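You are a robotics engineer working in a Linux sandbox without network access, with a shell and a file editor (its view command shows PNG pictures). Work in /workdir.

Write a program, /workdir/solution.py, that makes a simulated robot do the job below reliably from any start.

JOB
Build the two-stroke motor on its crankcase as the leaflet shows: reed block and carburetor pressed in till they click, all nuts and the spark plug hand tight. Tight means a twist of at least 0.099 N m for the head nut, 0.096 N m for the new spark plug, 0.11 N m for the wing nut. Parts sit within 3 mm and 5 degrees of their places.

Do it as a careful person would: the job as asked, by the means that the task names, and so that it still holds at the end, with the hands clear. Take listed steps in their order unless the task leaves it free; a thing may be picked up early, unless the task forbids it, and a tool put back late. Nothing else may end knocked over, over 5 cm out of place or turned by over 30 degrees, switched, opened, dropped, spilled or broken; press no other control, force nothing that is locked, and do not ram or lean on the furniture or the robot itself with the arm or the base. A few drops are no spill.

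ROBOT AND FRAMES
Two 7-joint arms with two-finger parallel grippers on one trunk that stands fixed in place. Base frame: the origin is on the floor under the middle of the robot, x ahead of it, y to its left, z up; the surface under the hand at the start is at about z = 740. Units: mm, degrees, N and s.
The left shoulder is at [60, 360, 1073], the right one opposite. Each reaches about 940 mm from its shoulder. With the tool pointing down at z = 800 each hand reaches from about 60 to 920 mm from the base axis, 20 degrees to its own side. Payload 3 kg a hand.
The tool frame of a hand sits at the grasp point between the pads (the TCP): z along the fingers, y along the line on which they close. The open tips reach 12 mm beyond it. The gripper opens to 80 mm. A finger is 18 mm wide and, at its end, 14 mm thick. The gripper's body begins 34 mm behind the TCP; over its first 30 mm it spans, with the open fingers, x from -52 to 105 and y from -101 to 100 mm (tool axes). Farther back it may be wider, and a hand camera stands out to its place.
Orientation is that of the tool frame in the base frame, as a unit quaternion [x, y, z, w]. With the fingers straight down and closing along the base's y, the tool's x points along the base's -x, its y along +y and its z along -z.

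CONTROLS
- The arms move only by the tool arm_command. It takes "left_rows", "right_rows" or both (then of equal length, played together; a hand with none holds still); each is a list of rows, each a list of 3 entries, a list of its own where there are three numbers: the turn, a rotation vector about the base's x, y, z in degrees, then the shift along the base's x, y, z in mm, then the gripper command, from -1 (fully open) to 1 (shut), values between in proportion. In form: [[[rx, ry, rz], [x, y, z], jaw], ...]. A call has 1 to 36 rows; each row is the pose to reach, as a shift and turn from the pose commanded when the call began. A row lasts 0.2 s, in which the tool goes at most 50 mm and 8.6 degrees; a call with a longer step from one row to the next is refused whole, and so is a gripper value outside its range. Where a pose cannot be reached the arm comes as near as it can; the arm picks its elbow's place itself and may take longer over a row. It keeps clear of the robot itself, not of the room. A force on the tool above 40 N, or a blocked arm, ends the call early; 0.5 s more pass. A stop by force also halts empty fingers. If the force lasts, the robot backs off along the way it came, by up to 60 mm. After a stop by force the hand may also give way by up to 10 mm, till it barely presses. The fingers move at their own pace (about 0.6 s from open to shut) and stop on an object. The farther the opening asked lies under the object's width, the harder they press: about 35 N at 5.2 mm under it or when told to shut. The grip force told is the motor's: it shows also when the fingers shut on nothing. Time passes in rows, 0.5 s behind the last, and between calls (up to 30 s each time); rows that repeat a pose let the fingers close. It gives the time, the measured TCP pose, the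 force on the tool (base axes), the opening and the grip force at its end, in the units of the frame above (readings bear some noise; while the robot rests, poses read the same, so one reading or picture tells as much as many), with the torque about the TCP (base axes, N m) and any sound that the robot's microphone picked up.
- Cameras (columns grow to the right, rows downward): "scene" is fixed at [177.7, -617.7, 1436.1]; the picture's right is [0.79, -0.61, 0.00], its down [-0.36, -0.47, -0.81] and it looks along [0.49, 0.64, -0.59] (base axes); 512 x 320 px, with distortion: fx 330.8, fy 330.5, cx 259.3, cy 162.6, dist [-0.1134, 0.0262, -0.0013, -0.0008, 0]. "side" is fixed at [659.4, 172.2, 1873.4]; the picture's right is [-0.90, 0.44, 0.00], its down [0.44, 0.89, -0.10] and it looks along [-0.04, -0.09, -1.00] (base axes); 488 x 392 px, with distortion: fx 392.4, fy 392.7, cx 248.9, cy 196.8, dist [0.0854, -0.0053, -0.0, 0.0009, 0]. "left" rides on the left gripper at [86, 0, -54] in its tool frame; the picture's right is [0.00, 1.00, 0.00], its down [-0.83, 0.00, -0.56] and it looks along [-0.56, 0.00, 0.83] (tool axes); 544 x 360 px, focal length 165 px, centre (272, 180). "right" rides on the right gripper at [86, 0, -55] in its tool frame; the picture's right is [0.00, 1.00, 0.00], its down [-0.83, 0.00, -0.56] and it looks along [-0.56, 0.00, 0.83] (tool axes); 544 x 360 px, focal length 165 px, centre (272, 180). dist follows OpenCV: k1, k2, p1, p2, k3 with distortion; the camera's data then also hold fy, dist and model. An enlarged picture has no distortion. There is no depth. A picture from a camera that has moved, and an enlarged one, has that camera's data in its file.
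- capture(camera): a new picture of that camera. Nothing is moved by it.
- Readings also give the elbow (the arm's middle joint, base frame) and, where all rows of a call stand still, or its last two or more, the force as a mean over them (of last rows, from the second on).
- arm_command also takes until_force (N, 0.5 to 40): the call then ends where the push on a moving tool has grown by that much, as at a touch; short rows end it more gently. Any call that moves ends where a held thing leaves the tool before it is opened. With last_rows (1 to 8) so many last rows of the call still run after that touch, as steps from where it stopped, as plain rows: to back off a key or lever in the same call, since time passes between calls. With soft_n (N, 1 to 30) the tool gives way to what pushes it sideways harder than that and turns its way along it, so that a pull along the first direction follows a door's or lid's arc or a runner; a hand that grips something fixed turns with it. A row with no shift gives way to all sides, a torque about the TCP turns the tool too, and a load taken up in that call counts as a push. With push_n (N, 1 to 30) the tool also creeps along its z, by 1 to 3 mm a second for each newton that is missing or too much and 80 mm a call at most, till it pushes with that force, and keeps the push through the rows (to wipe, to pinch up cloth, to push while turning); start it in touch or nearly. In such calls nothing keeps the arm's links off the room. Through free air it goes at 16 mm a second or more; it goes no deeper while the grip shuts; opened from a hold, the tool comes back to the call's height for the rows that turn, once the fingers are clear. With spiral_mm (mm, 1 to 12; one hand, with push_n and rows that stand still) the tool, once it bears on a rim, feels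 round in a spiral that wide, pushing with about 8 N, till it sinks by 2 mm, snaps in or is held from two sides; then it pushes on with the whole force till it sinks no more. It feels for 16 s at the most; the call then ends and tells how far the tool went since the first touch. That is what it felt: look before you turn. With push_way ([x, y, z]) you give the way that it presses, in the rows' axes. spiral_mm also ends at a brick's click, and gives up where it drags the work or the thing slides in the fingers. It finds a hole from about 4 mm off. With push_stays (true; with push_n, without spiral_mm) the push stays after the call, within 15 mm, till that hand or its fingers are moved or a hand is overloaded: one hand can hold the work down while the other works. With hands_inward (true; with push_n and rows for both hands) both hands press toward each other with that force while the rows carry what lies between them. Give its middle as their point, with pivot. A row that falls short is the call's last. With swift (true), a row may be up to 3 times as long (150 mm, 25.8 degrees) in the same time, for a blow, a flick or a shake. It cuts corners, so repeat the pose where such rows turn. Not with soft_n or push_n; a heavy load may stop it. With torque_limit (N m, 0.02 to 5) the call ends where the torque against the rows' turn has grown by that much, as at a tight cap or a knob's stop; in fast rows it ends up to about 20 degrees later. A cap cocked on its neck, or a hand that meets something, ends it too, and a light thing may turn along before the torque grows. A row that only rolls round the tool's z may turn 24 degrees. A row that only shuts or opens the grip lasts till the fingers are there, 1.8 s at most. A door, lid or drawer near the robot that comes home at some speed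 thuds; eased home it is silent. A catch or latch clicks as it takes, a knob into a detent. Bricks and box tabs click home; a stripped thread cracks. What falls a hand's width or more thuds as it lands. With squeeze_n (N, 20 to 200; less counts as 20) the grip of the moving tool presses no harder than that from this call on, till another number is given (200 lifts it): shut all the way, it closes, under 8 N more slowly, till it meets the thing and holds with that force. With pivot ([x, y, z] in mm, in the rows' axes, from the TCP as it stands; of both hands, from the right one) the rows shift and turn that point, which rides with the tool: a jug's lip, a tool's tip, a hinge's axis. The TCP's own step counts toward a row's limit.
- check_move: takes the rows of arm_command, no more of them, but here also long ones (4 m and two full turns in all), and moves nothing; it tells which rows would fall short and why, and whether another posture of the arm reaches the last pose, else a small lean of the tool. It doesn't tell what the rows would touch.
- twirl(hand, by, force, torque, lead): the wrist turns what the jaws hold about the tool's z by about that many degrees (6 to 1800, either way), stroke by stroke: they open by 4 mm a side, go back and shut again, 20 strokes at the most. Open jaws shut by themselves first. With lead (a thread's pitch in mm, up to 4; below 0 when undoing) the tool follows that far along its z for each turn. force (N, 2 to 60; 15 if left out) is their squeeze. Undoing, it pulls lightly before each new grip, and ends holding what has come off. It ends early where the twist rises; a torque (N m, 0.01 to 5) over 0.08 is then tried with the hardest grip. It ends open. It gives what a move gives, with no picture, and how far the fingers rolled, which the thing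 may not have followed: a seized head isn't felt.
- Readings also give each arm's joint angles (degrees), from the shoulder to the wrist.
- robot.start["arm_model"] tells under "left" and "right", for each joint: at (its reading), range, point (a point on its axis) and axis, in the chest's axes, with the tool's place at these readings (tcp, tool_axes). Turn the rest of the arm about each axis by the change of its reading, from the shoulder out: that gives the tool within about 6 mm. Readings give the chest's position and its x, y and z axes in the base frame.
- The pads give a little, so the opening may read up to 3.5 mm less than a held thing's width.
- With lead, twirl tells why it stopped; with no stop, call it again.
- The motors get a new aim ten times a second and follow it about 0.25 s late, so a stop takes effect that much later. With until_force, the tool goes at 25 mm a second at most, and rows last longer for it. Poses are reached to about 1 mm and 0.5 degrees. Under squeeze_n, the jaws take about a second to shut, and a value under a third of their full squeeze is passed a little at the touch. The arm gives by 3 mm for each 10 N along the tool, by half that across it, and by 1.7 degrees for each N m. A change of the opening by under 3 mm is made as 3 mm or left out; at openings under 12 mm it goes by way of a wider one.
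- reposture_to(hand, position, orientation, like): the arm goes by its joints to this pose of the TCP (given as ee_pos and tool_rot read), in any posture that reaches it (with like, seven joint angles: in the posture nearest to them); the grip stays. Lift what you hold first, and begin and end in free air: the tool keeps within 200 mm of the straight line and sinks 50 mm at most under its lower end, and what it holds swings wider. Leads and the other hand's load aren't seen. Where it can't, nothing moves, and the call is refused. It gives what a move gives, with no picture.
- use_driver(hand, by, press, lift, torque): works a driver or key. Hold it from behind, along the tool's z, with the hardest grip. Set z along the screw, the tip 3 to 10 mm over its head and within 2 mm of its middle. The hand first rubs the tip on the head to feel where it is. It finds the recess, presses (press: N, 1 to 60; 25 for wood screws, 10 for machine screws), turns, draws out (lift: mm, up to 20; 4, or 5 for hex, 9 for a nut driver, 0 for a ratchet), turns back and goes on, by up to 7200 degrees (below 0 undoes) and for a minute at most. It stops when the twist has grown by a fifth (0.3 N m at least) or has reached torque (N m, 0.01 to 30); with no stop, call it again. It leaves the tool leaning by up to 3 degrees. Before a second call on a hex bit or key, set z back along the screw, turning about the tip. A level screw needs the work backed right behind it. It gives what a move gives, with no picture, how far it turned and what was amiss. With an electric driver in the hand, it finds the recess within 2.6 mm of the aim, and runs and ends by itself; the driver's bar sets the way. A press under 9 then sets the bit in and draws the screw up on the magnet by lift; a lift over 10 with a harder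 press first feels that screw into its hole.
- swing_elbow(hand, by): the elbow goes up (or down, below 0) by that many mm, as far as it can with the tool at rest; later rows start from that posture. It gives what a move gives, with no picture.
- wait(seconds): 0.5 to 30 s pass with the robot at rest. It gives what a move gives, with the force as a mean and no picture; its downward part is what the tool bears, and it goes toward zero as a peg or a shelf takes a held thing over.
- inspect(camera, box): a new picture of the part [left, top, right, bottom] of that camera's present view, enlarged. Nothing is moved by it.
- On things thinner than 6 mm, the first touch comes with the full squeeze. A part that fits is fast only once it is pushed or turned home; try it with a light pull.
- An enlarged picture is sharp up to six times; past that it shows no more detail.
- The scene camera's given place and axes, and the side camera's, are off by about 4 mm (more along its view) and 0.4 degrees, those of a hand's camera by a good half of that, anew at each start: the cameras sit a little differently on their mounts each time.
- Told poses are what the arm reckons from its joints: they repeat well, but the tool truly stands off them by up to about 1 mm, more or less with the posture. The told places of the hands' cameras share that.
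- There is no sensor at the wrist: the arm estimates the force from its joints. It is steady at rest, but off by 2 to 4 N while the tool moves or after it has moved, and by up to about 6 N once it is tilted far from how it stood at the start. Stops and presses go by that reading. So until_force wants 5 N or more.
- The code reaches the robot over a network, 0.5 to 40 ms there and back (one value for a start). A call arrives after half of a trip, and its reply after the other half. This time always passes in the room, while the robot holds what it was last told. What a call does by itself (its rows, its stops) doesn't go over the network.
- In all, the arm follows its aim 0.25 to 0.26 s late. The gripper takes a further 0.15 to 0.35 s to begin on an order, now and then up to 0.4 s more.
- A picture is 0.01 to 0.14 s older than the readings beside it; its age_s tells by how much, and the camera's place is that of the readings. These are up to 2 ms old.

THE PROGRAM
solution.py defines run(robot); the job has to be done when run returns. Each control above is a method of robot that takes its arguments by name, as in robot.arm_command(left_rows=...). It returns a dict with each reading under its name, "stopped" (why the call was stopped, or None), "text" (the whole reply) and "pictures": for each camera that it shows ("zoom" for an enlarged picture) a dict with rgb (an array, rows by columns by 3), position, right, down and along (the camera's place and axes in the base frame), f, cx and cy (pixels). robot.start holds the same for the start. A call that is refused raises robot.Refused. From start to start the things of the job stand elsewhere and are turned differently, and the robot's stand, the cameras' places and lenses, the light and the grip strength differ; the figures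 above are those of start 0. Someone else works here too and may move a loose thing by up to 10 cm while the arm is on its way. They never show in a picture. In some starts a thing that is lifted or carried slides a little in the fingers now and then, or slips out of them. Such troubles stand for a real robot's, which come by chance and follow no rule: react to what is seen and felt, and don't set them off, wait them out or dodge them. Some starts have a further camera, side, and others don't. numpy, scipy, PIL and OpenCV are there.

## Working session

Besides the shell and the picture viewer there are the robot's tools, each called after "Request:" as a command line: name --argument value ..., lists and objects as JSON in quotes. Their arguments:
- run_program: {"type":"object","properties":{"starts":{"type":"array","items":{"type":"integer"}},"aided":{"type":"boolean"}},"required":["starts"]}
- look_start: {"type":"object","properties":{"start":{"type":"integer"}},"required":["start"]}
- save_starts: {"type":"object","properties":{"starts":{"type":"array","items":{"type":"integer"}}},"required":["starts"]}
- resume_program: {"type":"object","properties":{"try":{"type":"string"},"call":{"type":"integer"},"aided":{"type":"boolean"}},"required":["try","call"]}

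Start 0 reads:
time: 0.0
left_ee_pos: [502.5, 224.3, 1106.6]
left_tool_rot: [-0.001, 1.0, 0.0, 0.0]
left_wrist_force: [0.0, 0.0, 0.0]
left_moment: [0.0, 0.0, 0.0]
left_finger_gap: 80.0
left_finger_force: 0.1
left_joint angles: [8.4, -16.3, 8.1, 130.8, 2.4, 65.3, 15.2]
left_elbow: [47.9, 350.0, 1398.9]
right_ee_pos: [602.5, -225.4, 1131.9]
right_tool_rot: [-0.001, 1.0, 0.0, 0.0]
right_wrist_force: [0.0, 0.0, 0.0]
right_moment: [0.0, 0.0, 0.0]
right_finger_gap: 80.0
right_finger_force: 0.1
right_joint angles: [9.0, -0.2, 4.9, 109.7, 0.0, 70.5, 13.9]
right_elbow: [138.9, -340.0, 1389.1]
chest position: [0.0, 0.2, 1073.0]
chest axes: [[1.0, 0.0004, 0.0], [-0.0004, 1.0, 0.0], [0.0, 0.0, 1.0]]
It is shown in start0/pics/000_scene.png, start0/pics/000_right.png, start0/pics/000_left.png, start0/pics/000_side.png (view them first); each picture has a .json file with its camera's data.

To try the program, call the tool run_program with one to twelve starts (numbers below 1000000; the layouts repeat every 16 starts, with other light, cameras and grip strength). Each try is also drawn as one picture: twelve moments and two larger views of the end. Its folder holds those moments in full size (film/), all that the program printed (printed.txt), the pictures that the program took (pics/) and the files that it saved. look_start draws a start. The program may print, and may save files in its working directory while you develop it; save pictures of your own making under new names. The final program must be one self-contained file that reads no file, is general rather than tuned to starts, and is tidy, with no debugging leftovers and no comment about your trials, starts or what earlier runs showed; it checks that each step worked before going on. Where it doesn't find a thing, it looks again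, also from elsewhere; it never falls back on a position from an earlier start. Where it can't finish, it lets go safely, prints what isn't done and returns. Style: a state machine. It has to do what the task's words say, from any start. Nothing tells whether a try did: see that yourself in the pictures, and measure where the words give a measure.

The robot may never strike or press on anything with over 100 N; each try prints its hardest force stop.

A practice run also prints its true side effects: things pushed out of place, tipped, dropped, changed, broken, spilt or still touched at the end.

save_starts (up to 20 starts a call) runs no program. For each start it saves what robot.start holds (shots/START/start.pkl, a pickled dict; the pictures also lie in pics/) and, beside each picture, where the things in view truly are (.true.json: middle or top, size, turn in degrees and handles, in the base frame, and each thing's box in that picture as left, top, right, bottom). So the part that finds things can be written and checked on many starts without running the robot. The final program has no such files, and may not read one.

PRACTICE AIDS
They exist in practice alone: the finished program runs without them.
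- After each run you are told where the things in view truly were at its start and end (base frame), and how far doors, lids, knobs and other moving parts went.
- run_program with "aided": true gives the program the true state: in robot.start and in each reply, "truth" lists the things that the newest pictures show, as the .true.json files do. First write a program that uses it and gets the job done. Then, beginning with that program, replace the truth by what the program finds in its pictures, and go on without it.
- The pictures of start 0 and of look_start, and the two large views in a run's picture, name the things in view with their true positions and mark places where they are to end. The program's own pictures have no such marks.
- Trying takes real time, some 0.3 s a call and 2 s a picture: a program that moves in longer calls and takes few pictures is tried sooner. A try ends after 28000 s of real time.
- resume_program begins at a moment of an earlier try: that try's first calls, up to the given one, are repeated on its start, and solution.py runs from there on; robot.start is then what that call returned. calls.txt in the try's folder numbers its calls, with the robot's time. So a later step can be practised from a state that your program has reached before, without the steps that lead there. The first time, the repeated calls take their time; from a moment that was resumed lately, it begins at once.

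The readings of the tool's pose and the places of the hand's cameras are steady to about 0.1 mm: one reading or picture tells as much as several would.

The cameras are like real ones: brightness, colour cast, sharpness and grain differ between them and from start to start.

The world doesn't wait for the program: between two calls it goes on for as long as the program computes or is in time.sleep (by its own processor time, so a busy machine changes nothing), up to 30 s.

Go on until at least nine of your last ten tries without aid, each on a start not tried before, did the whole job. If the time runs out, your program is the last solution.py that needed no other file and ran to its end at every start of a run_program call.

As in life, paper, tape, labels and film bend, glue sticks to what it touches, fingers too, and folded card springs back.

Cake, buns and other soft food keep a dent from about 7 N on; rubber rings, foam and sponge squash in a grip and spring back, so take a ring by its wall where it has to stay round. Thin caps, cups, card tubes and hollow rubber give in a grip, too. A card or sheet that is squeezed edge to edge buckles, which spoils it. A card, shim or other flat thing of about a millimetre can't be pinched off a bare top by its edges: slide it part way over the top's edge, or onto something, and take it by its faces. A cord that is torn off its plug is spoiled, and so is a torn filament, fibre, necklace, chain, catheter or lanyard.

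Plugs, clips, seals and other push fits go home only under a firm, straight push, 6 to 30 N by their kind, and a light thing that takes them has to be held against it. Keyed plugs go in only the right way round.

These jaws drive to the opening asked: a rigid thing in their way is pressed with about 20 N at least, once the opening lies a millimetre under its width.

```bash
cd /workdir; ls -laR . | head -50; nproc; free -g; python3 -c "import cv2, scipy, numpy; print(cv2.__version__, scipy.__version__, numpy.__version__)"; pip list 2>/dev/null
```

```text
.:
total 16
drwxr-xr-x  4 agent agent 4096 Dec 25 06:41 .
drwxr-xr-x 22 root  root  4096 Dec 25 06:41 ..
drwxr-xr-x  2 agent agent 4096 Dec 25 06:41 pics
drwxr-xr-x  3 agent agent 4096 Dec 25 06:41 start0

./pics:
total 8
drwxr-xr-x 2 agent agent 4096 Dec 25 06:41 .
drwxr-xr-x 4 agent agent 4096 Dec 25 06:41 ..

./start0:
total 12
drwxr-xr-x 3 agent agent 4096 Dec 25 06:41 .
drwxr-xr-x 4 agent agent 4096 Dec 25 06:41 ..
drwxr-xr-x 2 agent agent 4096 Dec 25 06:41 pics

./start0/pics:
total 1116
drwxr-xr-x 2 agent agent   4096 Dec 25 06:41 .
drwxr-xr-x 3 agent agent   4096 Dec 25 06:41 ..
-rw-r--r-- 1 agent agent    190 Jan  1  1970 000_left.json
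-rw-r--r-- 1 agent agent 253661 Jan  1  1970 000_left.png
-rw-r--r-- 1 agent agent    195 Jan  1  1970 000_right.json
-rw-r--r-- 1 agent agent 327637 Jan  1  1970 000_right.png
-rw-r--r-- 1 agent agent    277 Jan  1  1970 000_scene.json
-rw-r--r-- 1 agent agent 265599 Jan  1  1970 000_scene.png
-rw-r--r-- 1 agent agent    271 Jan  1  1970 000_side.json
-rw-r--r-- 1 agent agent 269164 Jan  1  1970 000_side.png
2
               total        used        free      shared  buff/cache   available
Mem:               3           0           3           0           0           3
Swap:              0           0           0
4.12.0 1.16.1 2.3.5
```

View /workdir/start0/pics/000_scene.png

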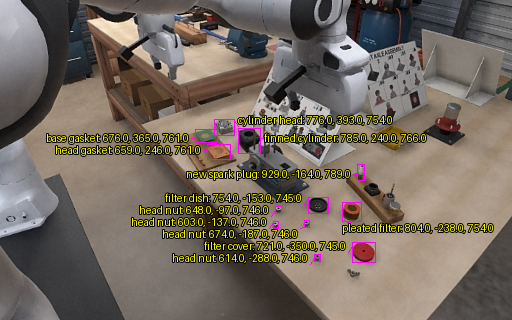

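View /workdir/start0/pics/000_right.png

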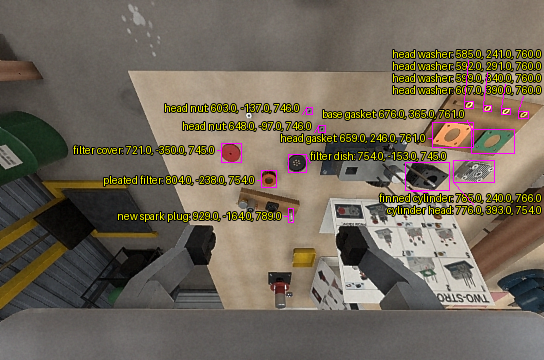

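View /workdir/start0/pics/000_left.png

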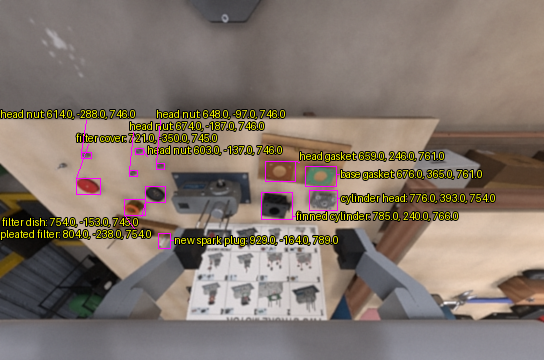

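View /workdir/start0/pics/000_side.png

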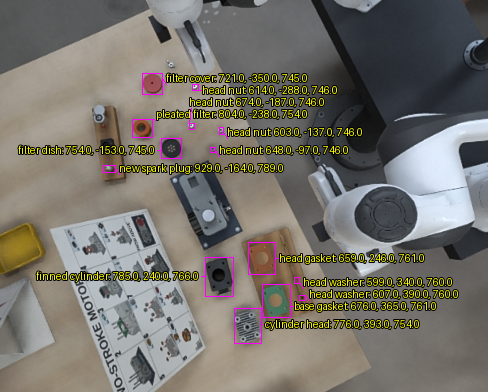

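Request:
save_starts --starts '[0,1,2,3,4,5,6,7,8,9,10,11,12,13,14,15]'

```text
shots/0: start.pkl, pics/000_scene.true.json, pics/000_right.true.json, pics/000_left.true.json, pics/000_side.true.json
shots/1: start.pkl, pics/000_scene.true.json, pics/000_right.true.json, pics/000_left.true.json, pics/000_side.true.json
shots/2: start.pkl, pics/000_scene.true.json, pics/000_right.true.json, pics/000_left.true.json, pics/000_side.true.json
shots/3: start.pkl, pics/000_scene.true.json, pics/000_right.true.json, pics/000_left.true.json, pics/000_side.true.json
shots/4: start.pkl, pics/000_scene.true.json, pics/000_right.true.json, pics/000_left.true.json, pics/000_side.true.json
shots/5: start.pkl, pics/000_scene.true.json, pics/000_right.true.json, pics/000_left.true.json, pics/000_side.true.json
shots/6: start.pkl, pics/000_scene.true.json, pics/000_right.true.json, pics/000_left.true.json, pics/000_side.true.json
shots/7: start.pkl, pics/000_scene.true.json, pics/000_right.true.json, pics/000_left.true.json, pics/000_side.true.json
shots/8: start.pkl, pics/000_scene.true.json, pics/000_right.true.json, pics/000_left.true.json, pics/000_side.true.json
shots/9: start.pkl, pics/000_scene.true.json, pics/000_right.true.json, pics/000_left.true.json, pics/000_side.true.json
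shots/10: start.pkl, pics/000_scene.true.json, pics/000_right.true.json, pics/000_left.true.json, pics/000_side.true.json
shots/11: start.pkl, pics/000_scene.true.json, pics/000_right.true.json, pics/000_left.true.json, pics/000_side.true.json
shots/12: start.pkl, pics/000_scene.true.json, pics/000_right.true.json, pics/000_left.true.json, pics/000_side.true.json
shots/13: start.pkl, pics/000_scene.true.json, pics/000_right.true.json, pics/000_left.true.json, pics/000_side.true.json
shots/14: start.pkl, pics/000_scene.true.json, pics/000_right.true.json, pics/000_left.true.json, pics/000_side.true.json
shots/15: start.pkl, pics/000_scene.true.json, pics/000_right.true.json, pics/000_left.true.json, pics/000_side.true.json
```

```bash
cd /workdir; cat start0/pics/*.json; ls -R shots | head -40
```

```text
{"position": [415.4, 224.6, 1161.1], "right": [-0.0002, 1.0, 0.0], "down": [0.8263, 0.0002, 0.5633], "along": [0.5633, 0.0002, -0.8263], "f": 164.9, "cx": 272.0, "cy": 180.0, "age_s": 0.114}{"position": [516.6, -225.3, 1185.5], "right": [-0.0004, 1.0, -0.0002], "down": [0.8269, 0.0005, 0.5623], "along": [0.5623, 0.0001, -0.8269], "f": 164.9, "cx": 272.0, "cy": 180.0, "age_s": 0.129}{"position": [177.7, -617.7, 1436.1], "right": [0.7925, -0.6099, 0.0], "down": [-0.3612, -0.4693, -0.8058], "along": [0.4914, 0.6386, -0.5922], "f": 330.8, "cx": 259.3, "cy": 162.6, "fy": 330.5, "dist": [-0.1134, 0.0262, -0.0013, -0.0008, 0], "model": "radial", "age_s": 0.131}{"position": [659.4, 172.2, 1873.4], "right": [-0.8985, 0.4389, 0.0], "down": [0.4368, 0.8943, -0.0969], "along": [-0.0425, -0.087, -0.9953], "f": 392.4, "cx": 248.9, "cy": 196.8, "fy": 392.7, "dist": [0.0854, -0.0053, -0.0, 0.0009, 0], "model": "radial", "age_s": 0.119}shots:
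0
1
10
11
12
13
14
15
2
3
4
5
6
7
8
9

shots/0:
pics
start.pkl

shots/0/pics:
000_left.json
000_left.png
000_left.true.json
000_right.json
000_right.png
000_right.true.json
000_scene.json
000_scene.png
000_scene.true.json
000_side.json
000_side.png
000_side.true.json

shots/1:
pics
start.pkl
```

```bash
cd /workdir; python3 -c "
import pickle, json
s=pickle.load(open('shots/0/start.pkl','rb'))
for k,v in s.items():
    if k=='pictures':
        for c,p in v.items(): print(c,{a:(b if a!='rgb' else b.shape) for a,b in p.items()})
    else: print(k,v)
"; for f in shots/0/pics/*.true.json; do echo $f; python3 -c "
import json,sys
d=json.load(open('$f'))
print(type(d))
for x in (d if isinstance(d,list) else d.items()): print(x)
"; done
```

```text
stopped None
text time: 0.0
left_ee_pos: [502.5, 224.3, 1106.6]
left_tool_rot: [-0.001, 1.0, 0.0, 0.0]
left_wrist_force: [0.0, 0.0, 0.0]
left_moment: [0.0, 0.0, 0.0]
left_finger_gap: 80.0
left_finger_force: 0.1
left_joint angles: [8.4, -16.3, 8.1, 130.8, 2.4, 65.3, 15.2]
left_elbow: [47.9, 350.0, 1398.9]
right_ee_pos: [602.5, -225.4, 1131.9]
right_tool_rot: [-0.001, 1.0, 0.0, 0.0]
right_wrist_force: [0.0, 0.0, 0.0]
right_moment: [0.0, 0.0, 0.0]
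right_finger_gap: 80.0
right_finger_force: 0.1
right_joint angles: [9.0, -0.2, 4.9, 109.7, 0.0, 70.5, 13.9]
right_elbow: [138.9, -340.0, 1389.1]
chest position: [0.0, 0.2, 1073.0]
chest axes: [[1.0, 0.0004, 0.0], [-0.0004, 1.0, 0.0], [0.0, 0.0, 1.0]]
time 0.0
left_ee_pos [502.5, 224.3, 1106.6]
left_tool_rot [-0.001, 1.0, 0.0, 0.0]
left_wrist_force [0.0, 0.0, 0.0]
left_moment [0.0, 0.0, 0.0]
left_finger_gap 80.0
left_finger_force 0.1
left_joint angles [8.4, -16.3, 8.1, 130.8, 2.4, 65.3, 15.2]
left_elbow [47.9, 350.0, 1398.9]
right_ee_pos [602.5, -225.4, 1131.9]
right_tool_rot [-0.001, 1.0, 0.0, 0.0]
right_wrist_force [0.0, 0.0, 0.0]
right_moment [0.0, 0.0, 0.0]
right_finger_gap 80.0
right_finger_force 0.1
right_joint angles [9.0, -0.2, 4.9, 109.7, 0.0, 70.5, 13.9]
right_elbow [138.9, -340.0, 1389.1]
chest position [0.0, 0.2, 1073.0]
chest axes [[1.0, 0.0004, 0.0], [-0.0004, 1.0, 0.0], [0.0, 0.0, 1.0]]
scene {'position': array([ 177.7, -617.7, 1436.1]), 'right': array([ 0.7925, -0.6099,  0.    ]), 'down': array([-0.3612, -0.4693, -0.8058]), 'along': array([ 0.4914,  0.6386, -0.5922]), 'f': 330.8, 'cx': 259.3, 'cy': 162.6, 'fy': 330.5, 'dist': array([-0.1134,  0.0262, -0.0013, -0.0008,  0.    ]), 'model': 'radial', 'age_s': 0.131, 'rgb': (320, 512, 3)}
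right {'position': array([ 516.6, -225.3, 1185.5]), 'right': array([-4.e-04,  1.e+00, -2.e-04]), 'down': array([8.269e-01, 5.000e-04, 5.623e-01]), 'along': array([ 5.623e-01,  1.000e-04, -8.269e-01]), 'f': 164.9, 'cx': 272.0, 'cy': 180.0, 'age_s': 0.129, 'rgb': (360, 544, 3)}
left {'position': array([ 415.4,  224.6, 1161.1]), 'right': array([-2.e-04,  1.e+00,  0.e+00]), 'down': array([8.263e-01, 2.000e-04, 5.633e-01]), 'along': array([ 5.633e-01,  2.000e-04, -8.263e-01]), 'f': 164.9, 'cx': 272.0, 'cy': 180.0, 'age_s': 0.114, 'rgb': (360, 544, 3)}
side {'position': array([ 659.4,  172.2, 1873.4]), 'right': array([-0.8985,  0.4389,  0.    ]), 'down': array([ 0.4368,  0.8943, -0.0969]), 'along': array([-0.0425, -0.087 , -0.9953]), 'f': 392.4, 'cx': 248.9, 'cy': 196.8, 'fy': 392.7, 'dist': array([ 0.0854, -0.0053, -0.    ,  0.0009,  0.    ]), 'model': 'radial', 'age_s': 0.119, 'rgb': (392, 488, 3)}
arm_model {'left': {'at': [8.41, -16.28, 8.05, 130.84, 2.44, 65.27, 15.16], 'range': [[-164.0, 164.0], [-99.0, 99.0], [-164.0, 164.0], [6.0, 174.0], [-164.0, 164.0], [-33.0, 179.0], [-209.0, 119.0]], 'point': [[60.0, 360.0, 0.0], [60.0, 360.0, 0.0], [-27.6, 373.0, 303.3], [48.3, 350.1, 326.2], [417.4, 246.7, 240.7], [417.4, 246.7, 240.7], [502.4, 223.8, 133.7]], 'axis': [[0.0, 0.0, -1.0], [0.1463, 0.9892, 0.0], [0.2773, -0.041, -0.9599], [0.2778, 0.9598, 0.0393], [-0.8772, 0.2368, 0.4178], [0.2609, 0.9654, 0.0006], [-0.0008, -0.0004, 1.0]], 'slides': [False, False, False, False, False, False, False], 'tcp': [502.5, 223.8, 33.7], 'tool_axes': [[-1.0, -0.0006, -0.0008], [-0.0006, 1.0, 0.0004], [0.0008, 0.0004, -1.0]]}, 'right': {'at': [9.0, -0.19, 4.91, 109.7, 0.02, 70.5, 13.86], 'range': [[-164.0, 164.0], [-99.0, 99.0], [-164.0, 164.0], [6.0, 174.0], [-164.0, 164.0], [-33.0, 179.0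], [-209.0, 119.0]], 'point': [[60.0, -360.0, 0.0], [60.0, -360.0, 0.0], [59.0, -360.2, 316.0], [139.0, -340.3, 316.3], [517.1, -246.7, 265.8], [517.1, -246.7, 265.8], [602.5, -225.6, 158.8]], 'axis': [[0.0, 0.0, 1.0], [-0.1565, 0.9877, 0.0], [-0.0033, -0.0005, 1.0], [-0.2403, 0.9707, -0.0003], [0.915, 0.2264, -0.3339], [-0.2402, 0.9707, 0.0001], [-0.0001, 0.0, -1.0]], 'slides': [False, False, False, False, False, False, False], 'tcp': [602.5, -225.6, 58.8], 'tool_axes': [[-1.0, -0.0007, 0.0001], [-0.0007, 1.0, 0.0], [-0.0001, 0.0, -1.0]]}}
shots/0/pics/000_left.true.json
<class 'dict'>
('time_s', 0.0)
('things', [{'name': 'base gasket', 'centre': [676.0, 365.0, 761.0], 'size': [78.0, 58.0, 2.0], 'yaw': -98.0, 'tilt': 0, 'foot_top_z': [760.0, 762.0], 'box': [305, 166, 336, 186]}, {'name': 'finned cylinder', 'centre': [785.0, 240.0, 766.0], 'size': [94.0, 58.0, 52.0], 'yaw': -101.0, 'tilt': 0, 'foot_top_z': [740.0, 792.0], 'box': [261, 192, 292, 219]}, {'name': 'head gasket', 'centre': [659.0, 246.0, 761.0], 'size': [78.0, 58.0, 2.0], 'yaw': -98.0, 'tilt': 0, 'foot_top_z': [760.0, 762.0], 'box': [265, 161, 295, 181]}, {'name': 'cylinder head', 'centre': [776.0, 393.0, 754.0], 'size': [78.0, 58.0, 28.0], 'yaw': -99.0, 'tilt': 0, 'foot_top_z': [740.0, 768.0], 'box': [309, 190, 337, 210]}, {'name': 'head washer', 'centre': [607.0, 390.0, 760.0], 'size': [14.0, 14.0, 4.0], 'yaw': -98.0, 'tilt': 0, 'foot_top_z': [758.0, 762.0]}, {'name': 'head washer', 'centre': [599.0, 340.0, 760.0], 'size': [14.0, 14.0, 4.0], 'yaw': -98.0, 'tilt': 0, 'foot_top_z': [758.0, 762.0]}, {'name': 'head washer', 'centre': [592.0, 291.0, 760.0], 'size': [14.0, 14.0, 4.0], 'yaw': -98.0, 'tilt': 0, 'foot_top_z': [758.0, 762.0]}, {'name': 'head washer', 'centre': [585.0, 241.0, 760.0], 'size': [14.0, 14.0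, 4.0], 'yaw': -98.0, 'tilt': 0, 'foot_top_z': [758.0, 762.0]}, {'name': 'filter dish', 'centre': [754.0, -153.0, 745.0], 'size': [56.0, 56.0, 11.0], 'yaw': -104.0, 'tilt': 0, 'foot_top_z': [740.0, 751.0], 'box': [145, 186, 165, 202]}, {'name': 'pleated filter', 'centre': [804.0, -238.0, 754.0], 'size': [47.0, 45.0, 28.0], 'yaw': -108.0, 'tilt': 0, 'foot_top_z': [740.0, 768.0], 'box': [124, 199, 145, 215]}, {'name': 'filter cover', 'centre': [721.0, -350.0, 745.0], 'size': [56.0, 56.0, 10.0], 'yaw': -101.0, 'tilt': 0, 'foot_top_z': [740.0, 750.0], 'box': [76, 178, 100, 194]}, {'name': 'head nut', 'centre': [603.0, -137.0, 746.0], 'size': [13.0, 15.0, 12.0], 'yaw': -53.0, 'tilt': 0, 'foot_top_z': [740.0, 752.0], 'box': [135, 148, 143, 154]}, {'name': 'head nut', 'centre': [674.0, -187.0, 746.0], 'size': [13.0, 15.0, 12.0], 'yaw': -42.0, 'tilt': 0, 'foot_top_z': [740.0, 752.0], 'box': [129, 170, 137, 176]}, {'name': 'head nut', 'centre': [648.0, -97.0, 746.0], 'size': [13.0, 15.0, 12.0], 'yaw': -31.0, 'tilt': 0, 'foot_top_z': [740.0, 752.0], 'box': [156, 163, 164, 169]}, {'name': 'head nut', 'centre': [614.0, -288.0, 746.0], 'size': [13.0, 15.0, 12.0], 'yaw': -33.0, 'tilt': 0, 'foot_top_z': [740.0, 752.0], 'box': [81, 152, 91, 158]}, {'name': 'new spark plug', 'centre': [929.0, -164.0, 789.0], 'size': [18.0, 16.0, 66.0], 'yaw': -106.0, 'tilt': 0, 'foot_top_z': [756.0, 822.0], 'box': [158, 233, 170, 248]}])
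shots/0/pics/000_right.true.json
<class 'dict'>
('time_s', 0.0)
('things', [{'name': 'base gasket', 'centre': [676.0, 365.0, 761.0], 'size': [78.0, 58.0, 2.0], 'yaw': -98.0, 'tilt': 0, 'foot_top_z': [760.0, 762.0], 'box': [471, 129, 514, 153]}, {'name': 'finned cylinder', 'centre': [785.0, 240.0, 766.0], 'size': [94.0, 58.0, 52.0], 'yaw': -101.0, 'tilt': 0, 'foot_top_z': [740.0, 792.0], 'box': [405, 162, 449, 190]}, {'name': 'head gasket', 'centre': [659.0, 246.0, 761.0], 'size': [78.0, 58.0, 2.0], 'yaw': -98.0, 'tilt': 0, 'foot_top_z': [760.0, 762.0], 'box': [432, 122, 473, 147]}, {'name': 'cylinder head', 'centre': [776.0, 393.0, 754.0], 'size': [78.0, 58.0, 28.0], 'yaw': -99.0, 'tilt': 0, 'foot_top_z': [740.0, 768.0], 'box': [453, 160, 494, 182]}, {'name': 'head washer', 'centre': [607.0, 390.0, 760.0], 'size': [14.0, 14.0, 4.0], 'yaw': -98.0, 'tilt': 0, 'foot_top_z': [758.0, 762.0], 'box': [518, 111, 528, 118]}, {'name': 'head washer', 'centre': [599.0, 340.0, 760.0], 'size': [14.0, 14.0, 4.0], 'yaw': -98.0, 'tilt': 0, 'foot_top_z': [758.0, 762.0], 'box': [501, 108, 510, 114]}, {'name': 'head washer', 'centre': [592.0, 291.0, 760.0], 'size': [14.0, 14.0, 4.0], 'yaw': -98.0, 'tilt': 0, 'foot_top_z': [758.0, 762.0], 'box': [483, 105, 491, 111]}, {'name': 'head washer', 'centre': [585.0, 241.0, 760.0], 'size': [14.0, 14.0, 4.0], 'yaw': -98.0, 'tilt': 0, 'foot_top_z': [758.0, 762.0], 'box': [464, 101, 473, 108]}, {'name': 'filter dish', 'centre': [754.0, -153.0, 745.0], 'size': [56.0, 56.0, 11.0], 'yaw': -104.0, 'tilt': 0, 'foot_top_z': [740.0, 751.0], 'box': [288, 154, 306, 172]}, {'name': 'pleated filter', 'centre': [804.0, -238.0, 754.0], 'size': [47.0, 45.0, 28.0], 'yaw': -108.0, 'tilt': 0, 'foot_top_z': [740.0, 768.0], 'box': [261, 170, 276, 187]}, {'name': 'filter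 cover', 'centre': [721.0, -350.0, 745.0], 'size': [56.0, 56.0, 10.0], 'yaw': -101.0, 'tilt': 0, 'foot_top_z': [740.0, 750.0], 'box': [221, 143, 241, 162]}, {'name': 'head nut', 'centre': [603.0, -137.0, 746.0], 'size': [13.0, 15.0, 12.0], 'yaw': -53.0, 'tilt': 0, 'foot_top_z': [740.0, 752.0], 'box': [306, 107, 312, 114]}, {'name': 'head nut', 'centre': [674.0, -187.0, 746.0], 'size': [13.0, 15.0, 12.0], 'yaw': -42.0, 'tilt': 0, 'foot_top_z': [740.0, 752.0]}, {'name': 'head nut', 'centre': [648.0, -97.0, 746.0], 'size': [13.0, 15.0, 12.0], 'yaw': -31.0, 'tilt': 0, 'foot_top_z': [740.0, 752.0], 'box': [318, 125, 325, 132]}, {'name': 'head nut', 'centre': [614.0, -288.0, 746.0], 'size': [13.0, 15.0, 12.0], 'yaw': -33.0, 'tilt': 0, 'foot_top_z': [740.0, 752.0]}, {'name': 'new spark plug', 'centre': [929.0, -164.0, 789.0], 'size': [18.0, 16.0, 66.0], 'yaw': -106.0, 'tilt': 0, 'foot_top_z': [756.0, 822.0], 'box': [288, 208, 293, 222]}])
shots/0/pics/000_scene.true.json
<class 'dict'>
('time_s', 0.0)
('things', [{'name': 'base gasket', 'centre': [676.0, 365.0, 761.0], 'size': [78.0, 58.0, 2.0], 'yaw': -98.0, 'tilt': 0, 'foot_top_z': [760.0, 762.0], 'box': [195, 129, 217, 142]}, {'name': 'finned cylinder', 'centre': [785.0, 240.0, 766.0], 'size': [94.0, 58.0, 52.0], 'yaw': -101.0, 'tilt': 0, 'foot_top_z': [740.0, 792.0], 'box': [238, 128, 260, 153]}, {'name': 'head gasket', 'centre': [659.0, 246.0, 761.0], 'size': [78.0, 58.0, 2.0], 'yaw': -98.0, 'tilt': 0, 'foot_top_z': [760.0, 762.0], 'box': [207, 144, 230, 159]}, {'name': 'cylinder head', 'centre': [776.0, 393.0, 754.0], 'size': [78.0, 58.0, 28.0], 'yaw': -99.0, 'tilt': 0, 'foot_top_z': [740.0, 768.0], 'box': [214, 119, 234, 135]}, {'name': 'head washer', 'centre': [607.0, 390.0, 760.0], 'size': [14.0, 14.0, 4.0], 'yaw': -98.0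, 'tilt': 0, 'foot_top_z': [758.0, 762.0]}, {'name': 'head washer', 'centre': [599.0, 340.0, 760.0], 'size': [14.0, 14.0, 4.0], 'yaw': -98.0, 'tilt': 0, 'foot_top_z': [758.0, 762.0]}, {'name': 'head washer', 'centre': [592.0, 291.0, 760.0], 'size': [14.0, 14.0, 4.0], 'yaw': -98.0, 'tilt': 0, 'foot_top_z': [758.0, 762.0]}, {'name': 'head washer', 'centre': [585.0, 241.0, 760.0], 'size': [14.0, 14.0, 4.0], 'yaw': -98.0, 'tilt': 0, 'foot_top_z': [758.0, 762.0]}, {'name': 'filter dish', 'centre': [754.0, -153.0, 745.0], 'size': [56.0, 56.0, 11.0], 'yaw': -104.0, 'tilt': 0, 'foot_top_z': [740.0, 751.0], 'box': [308, 197, 328, 213]}, {'name': 'pleated filter', 'centre': [804.0, -238.0, 754.0], 'size': [47.0, 45.0, 28.0], 'yaw': -108.0, 'tilt': 0, 'foot_top_z': [740.0, 768.0], 'box': [342, 202, 361, 221]}, {'name': 'filter cover', 'centre': [721.0, -350.0, 745.0], 'size': [56.0, 56.0, 10.0], 'yaw': -101.0, 'tilt': 0, 'foot_top_z': [740.0, 750.0], 'box': [352, 242, 375, 262]}, {'name': 'head nut', 'centre': [603.0, -137.0, 746.0], 'size': [13.0, 15.0, 12.0], 'yaw': -53.0, 'tilt': 0, 'foot_top_z': [740.0, 752.0], 'box': [273, 221, 278, 228]}, {'name': 'head nut', 'centre': [674.0, -187.0, 746.0], 'size': [13.0, 15.0, 12.0], 'yaw': -42.0, 'tilt': 0, 'foot_top_z': [740.0, 752.0], 'box': [304, 220, 309, 227]}, {'name': 'head nut', 'centre': [648.0, -97.0, 746.0], 'size': [13.0, 15.0, 12.0], 'yaw': -31.0, 'tilt': 0, 'foot_top_z': [740.0, 752.0], 'box': [275, 206, 281, 213]}, {'name': 'head nut', 'centre': [614.0, -288.0, 746.0], 'size': [13.0, 15.0, 12.0], 'yaw': -33.0, 'tilt': 0, 'foot_top_z': [740.0, 752.0], 'box': [314, 254, 320, 261]}, {'name': 'new spark plug', 'centre': [929.0, -164.0, 789.0], 'size': [18.0, 16.0, 66.0], 'yaw': -106.0, 'tilt': 0, 'foot_top_z': [756.0, 822.0], 'box':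 [357, 164, 364, 180]}])
shots/0/pics/000_side.true.json
<class 'dict'>
('time_s', 0.0)
('things', [{'name': 'base gasket', 'centre': [676.0, 365.0, 761.0], 'size': [78.0, 58.0, 2.0], 'yaw': -98.0, 'tilt': 0, 'foot_top_z': [760.0, 762.0], 'box': [262, 284, 290, 317]}, {'name': 'finned cylinder', 'centre': [785.0, 240.0, 766.0], 'size': [94.0, 58.0, 52.0], 'yaw': -101.0, 'tilt': 0, 'foot_top_z': [740.0, 792.0], 'box': [205, 257, 233, 296]}, {'name': 'head gasket', 'centre': [659.0, 246.0, 761.0], 'size': [78.0, 58.0, 2.0], 'yaw': -98.0, 'tilt': 0, 'foot_top_z': [760.0, 762.0], 'box': [248, 242, 275, 274]}, {'name': 'cylinder head', 'centre': [776.0, 393.0, 754.0], 'size': [78.0, 58.0, 28.0], 'yaw': -99.0, 'tilt': 0, 'foot_top_z': [740.0, 768.0], 'box': [234, 308, 261, 343]}, {'name': 'head washer', 'centre': [607.0, 390.0, 760.0], 'size': [14.0, 14.0, 4.0], 'yaw': -98.0, 'tilt': 0, 'foot_top_z': [758.0, 762.0], 'box': [299, 295, 305, 300]}, {'name': 'head washer', 'centre': [599.0, 340.0, 760.0], 'size': [14.0, 14.0, 4.0], 'yaw': -98.0, 'tilt': 0, 'foot_top_z': [758.0, 762.0], 'box': [294, 277, 299, 283]}, {'name': 'head washer', 'centre': [592.0, 291.0, 760.0], 'size': [14.0, 14.0, 4.0], 'yaw': -98.0, 'tilt': 0, 'foot_top_z': [758.0, 762.0]}, {'name': 'head washer', 'centre': [585.0, 241.0, 760.0], 'size': [14.0, 14.0, 4.0], 'yaw': -98.0, 'tilt': 0, 'foot_top_z': [758.0, 762.0]}, {'name': 'filter dish', 'centre': [754.0, -153.0, 745.0], 'size': [56.0, 56.0, 11.0], 'yaw': -104.0, 'tilt': 0, 'foot_top_z': [740.0, 751.0], 'box': [161, 138, 181, 158]}, {'name': 'pleated filter', 'centre': [804.0, -238.0, 754.0], 'size': [47.0, 45.0, 28.0], 'yaw': -108.0, 'tilt': 0, 'foot_top_z': [740.0, 768.0], 'box': [132, 119, 152, 137]}, {'name': 'filter cover', 'centre': [721.0, -350.0,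 745.0], 'size': [56.0, 56.0, 10.0], 'yaw': -101.0, 'tilt': 0, 'foot_top_z': [740.0, 750.0], 'box': [142, 73, 162, 94]}, {'name': 'head nut', 'centre': [603.0, -137.0, 746.0], 'size': [13.0, 15.0, 12.0], 'yaw': -53.0, 'tilt': 0, 'foot_top_z': [740.0, 752.0], 'box': [219, 127, 223, 134]}, {'name': 'head nut', 'centre': [674.0, -187.0, 746.0], 'size': [13.0, 15.0, 12.0], 'yaw': -42.0, 'tilt': 0, 'foot_top_z': [740.0, 752.0], 'box': [189, 123, 194, 129]}, {'name': 'head nut', 'centre': [648.0, -97.0, 746.0], 'size': [13.0, 15.0, 12.0], 'yaw': -31.0, 'tilt': 0, 'foot_top_z': [740.0, 752.0], 'box': [210, 147, 215, 152]}, {'name': 'head nut', 'centre': [614.0, -288.0, 746.0], 'size': [13.0, 15.0, 12.0], 'yaw': -33.0, 'tilt': 0, 'foot_top_z': [740.0, 752.0], 'box': [192, 84, 198, 90]}, {'name': 'new spark plug', 'centre': [929.0, -164.0, 789.0], 'size': [18.0, 16.0, 66.0], 'yaw': -106.0, 'tilt': 0, 'foot_top_z': [756.0, 822.0], 'box': [103, 165, 115, 172]}])
```

```bash
cd /workdir; cat > solution.py <<'EOF'
import numpy as np, cv2
def run(robot):
    for box in ([130,220,260,306],[120,140,260,233],[250,130,380,216],[50,130,190,223],[180,220,330,320]):
        r = robot.inspect(camera='left', box=box)
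        p = r['pictures']['zoom']
        print({a:(b if a!='rgb' else b.shape) for a,b in p.items()})
    for box in ([40,200,200,392],[160,160,250,260],[80,50,240,200],[190,220,320,350]):
        r = robot.inspect(camera='side', box=box)
        p = r['pictures']['zoom']
        print({a:(b if a!='rgb' else b.shape) for a,b in p.items()})
    for box in ([250,70,370,170],[360,40,440,130],[230,130,320,200],[340,150,420,230]):
        r = robot.inspect(camera='scene', box=box)
        p = r['pictures']['zoom']
        print({a:(b if a!='rgb' else b.shape) for a,b in p.items()})
    print(r['text'])
EOF
python3 -c "
import cv2, numpy as np
ims=[]
for s in range(16):
    im=cv2.imread(f'shots/{s}/pics/000_scene.png'); 
    print(s, im.shape)
    ims.append(cv2.resize(im,(512,320)))
cv2.imwrite('pics/scenes.png', np.vstack([np.hstack(ims[i*4:i*4+4]) for i in range(4)]))
"; ls shots/*/pics/*side.png
```

```text
0 (320, 512, 3)
1 (320, 512, 3)
2 (320, 512, 3)
3 (320, 512, 3)
4 (320, 512, 3)
5 (320, 512, 3)
6 (320, 512, 3)
7 (320, 512, 3)
8 (320, 512, 3)
9 (320, 512, 3)
10 (320, 512, 3)
11 (320, 512, 3)
12 (320, 512, 3)
13 (320, 512, 3)
14 (320, 512, 3)
15 (320, 512, 3)
shots/0/pics/000_side.png
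shots/1/pics/000_side.png
shots/10/pics/000_side.png
shots/11/pics/000_side.png
shots/12/pics/000_side.png
shots/13/pics/000_side.png
shots/14/pics/000_side.png
shots/15/pics/000_side.png
shots/2/pics/000_side.png
shots/3/pics/000_side.png
shots/4/pics/000_side.png
shots/5/pics/000_side.png
shots/6/pics/000_side.png
shots/7/pics/000_side.png
shots/8/pics/000_side.png
shots/9/pics/000_side.png
```

Request:
run_program --starts '[0]' --aided true

```text
start 0: the program ran to its end; ended at 1 s after 13 calls; force stops 0; side effects: none; picture: runs/002_start0/film.png
truly, at the start (base frame, mm): base gasket middle [676.0, 365.0, 761.0], turned -98.0 degrees; finned cylinder middle [785.0, 240.0, 766.0], turned -101.0 degrees; head gasket middle [659.0, 246.0, 761.0], turned -98.0 degrees; cylinder head middle [776.0, 393.0, 754.0], turned -99.0 degrees; head washer middle [607.0, 390.0, 760.0], turned -98.0 degrees; head washer middle [599.0, 340.0, 760.0], turned -98.0 degrees; head washer middle [592.0, 291.0, 760.0], turned -98.0 degrees; head washer middle [585.0, 241.0, 760.0], turned -98.0 degrees; filter dish middle [754.0, -153.0, 745.0], turned -104.0 degrees; pleated filter middle [804.0, -238.0, 754.0], turned -108.0 degrees; filter cover middle [721.0, -350.0, 745.0], turned -101.0 degrees; head nut middle [603.0, -137.0, 746.0], turned -53.0 degrees; head nut middle [674.0, -187.0, 746.0], turned -42.0 degrees; head nut middle [648.0, -97.0, 746.0], turned -31.0 degrees; head nut middle [614.0, -288.0, 746.0], turned -33.0 degrees; new spark plug middle [929.0, -164.0, 789.0], turned -106.0 degrees
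truly, at the end (base frame, mm): base gasket middle [676.0, 365.0, 761.0], turned -98.0 degrees; finned cylinder middle [785.0, 240.0, 766.0], turned -101.0 degrees; head gasket middle [659.0, 246.0, 761.0], turned -98.0 degrees; cylinder head middle [776.0, 393.0, 754.0], turned -99.0 degrees; head washer middle [607.0, 390.0, 760.0], turned -98.0 degrees; head washer middle [599.0, 340.0, 760.0], turned -98.0 degrees; head washer middle [592.0, 291.0, 760.0], turned -98.0 degrees; head washer middle [585.0, 241.0, 760.0], turned -98.0 degrees; filter dish middle [754.0, -153.0, 745.0], turned -104.0 degrees; pleated filter middle [804.0, -238.0, 754.0], turned -108.0 degrees; filter cover middle [721.0, -350.0, 745.0], turned -101.0 degrees; head nut middle [603.0, -137.0, 746.0], turned -53.0 degrees; head nut middle [674.0, -187.0, 746.0], turned -42.0 degrees; head nut middle [648.0, -97.0, 746.0], turned -31.0 degrees; head nut middle [614.0, -288.0, 746.0], turned -33.0 degrees; new spark plug middle [929.0, -164.0, 789.0], turned -106.0 degrees
long': array([ 5.629e-01,  4.000e-04, -8.265e-01]), 'f': 638.4, 'cx': 860.4, 'cy': 193.5, 'age_s': 0.138, 'rgb': (360, 544, 3)}
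{'position': array([ 415.5,  224.6, 1161.1]), 'right': array([-4.e-04,  1.e+00,  1.e-04]), 'down': array([8.265e-01, 3.000e-04, 5.629e-01]), 'along': array([ 5.629e-01,  4.000e-04, -8.265e-01]), 'f': 593.7, 'cx': 333.2, 'cy': -144.0, 'age_s': 0.121, 'rgb': (360, 544, 3)}
{'position': array([ 659.4,  172.2, 1873.4]), 'right': array([-0.8985,  0.4389,  0.    ]), 'down': array([ 0.4368,  0.8943, -0.0969]), 'along': array([-0.0425, -0.087 , -0.9953]), 'f': 817.9, 'cx': 504.2, 'cy': -6.6, 'age_s': 0.132, 'rgb': (392, 488, 3)}
{'position': array([ 659.4,  172.2, 1873.4]), 'right': array([-0.8985,  0.4389,  0.    ]), 'down': array([ 0.4368,  0.8943, -0.0969]), 'along': array([-0.0425, -0.087 , -0.9953]), 'f': 1539.8, 'cx': 415.5, 'cy': 144.2, 'age_s': 0.105, 'rgb': (392, 488, 3)}
{'position': array([ 659.4,  172.2, 1873.4]), 'right': array([-0.8985,  0.4389,  0.    ]), 'down': array([ 0.4368,  0.8943, -0.0969]), 'along': array([-0.0425, -0.087 , -0.9953]), 'f': 1037.1, 'cx': 475.7, 'cy': 383.2, 'age_s': 0.122, 'rgb': (392, 488, 3)}
{'position': array([ 659.4,  172.2, 1873.4]), 'right': array([-0.8985,  0.4389,  0.    ]), 'down': array([ 0.4368,  0.8943, -0.0969]), 'along': array([-0.0425, -0.087 , -0.9953]), 'f': 1200.1, 'cx': 225.5, 'cy': -70.7, 'age_s': 0.105, 'rgb': (392, 488, 3)}
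{'position': array([ 177.7, -617.7, 1436.1]), 'right': array([ 0.7925, -0.6099,  0.    ]), 'down': array([-0.3612, -0.4693, -0.8058]), 'along': array([ 0.4914,  0.6386, -0.5922]), 'f': 1035.1, 'cx': 93.5, 'cy': 296.1, 'age_s': 0.134, 'rgb': (320, 512, 3)}
{'position': array([ 177.7, -617.7, 1436.1]), 'right': array([ 0.7925, -0.6099,  0.    ]), 'down': array([-0.3612, -0.4693, -0.8058]), 'along': array([ 0.4914,  0.6386, -0.5922]), 'f': 1105.7, 'cx': -232.0, 'cy': 430.1, 'age_s': 0.131, 'rgb': (320, 512, 3)}
{'position': array([ 177.7, -617.7, 1436.1]), 'right': array([ 0.7925, -0.6099,  0.    ]), 'down': array([-0.3612, -0.4693, -0.8058]), 'along': array([ 0.4914,  0.6386, -0.5922]), 'f': 1500.9, 'cx': 184.1, 'cy': 148.8, 'age_s': 0.114, 'rgb': (320, 512, 3)}
{'position': array([ 177.7, -617.7, 1436.1]), 'right': array([ 0.7925, -0.6099,  0.    ]), 'down': array([-0.3612, -0.4693, -0.8058]), 'along': array([ 0.4914,  0.6386, -0.5922]), 'f': 1278.9, 'cx': -222.7, 'cy': 49.7, 'age_s': 0.131, 'rgb': (320, 512, 3)}
3.87 times; it has an f, cx and cy of its own
```

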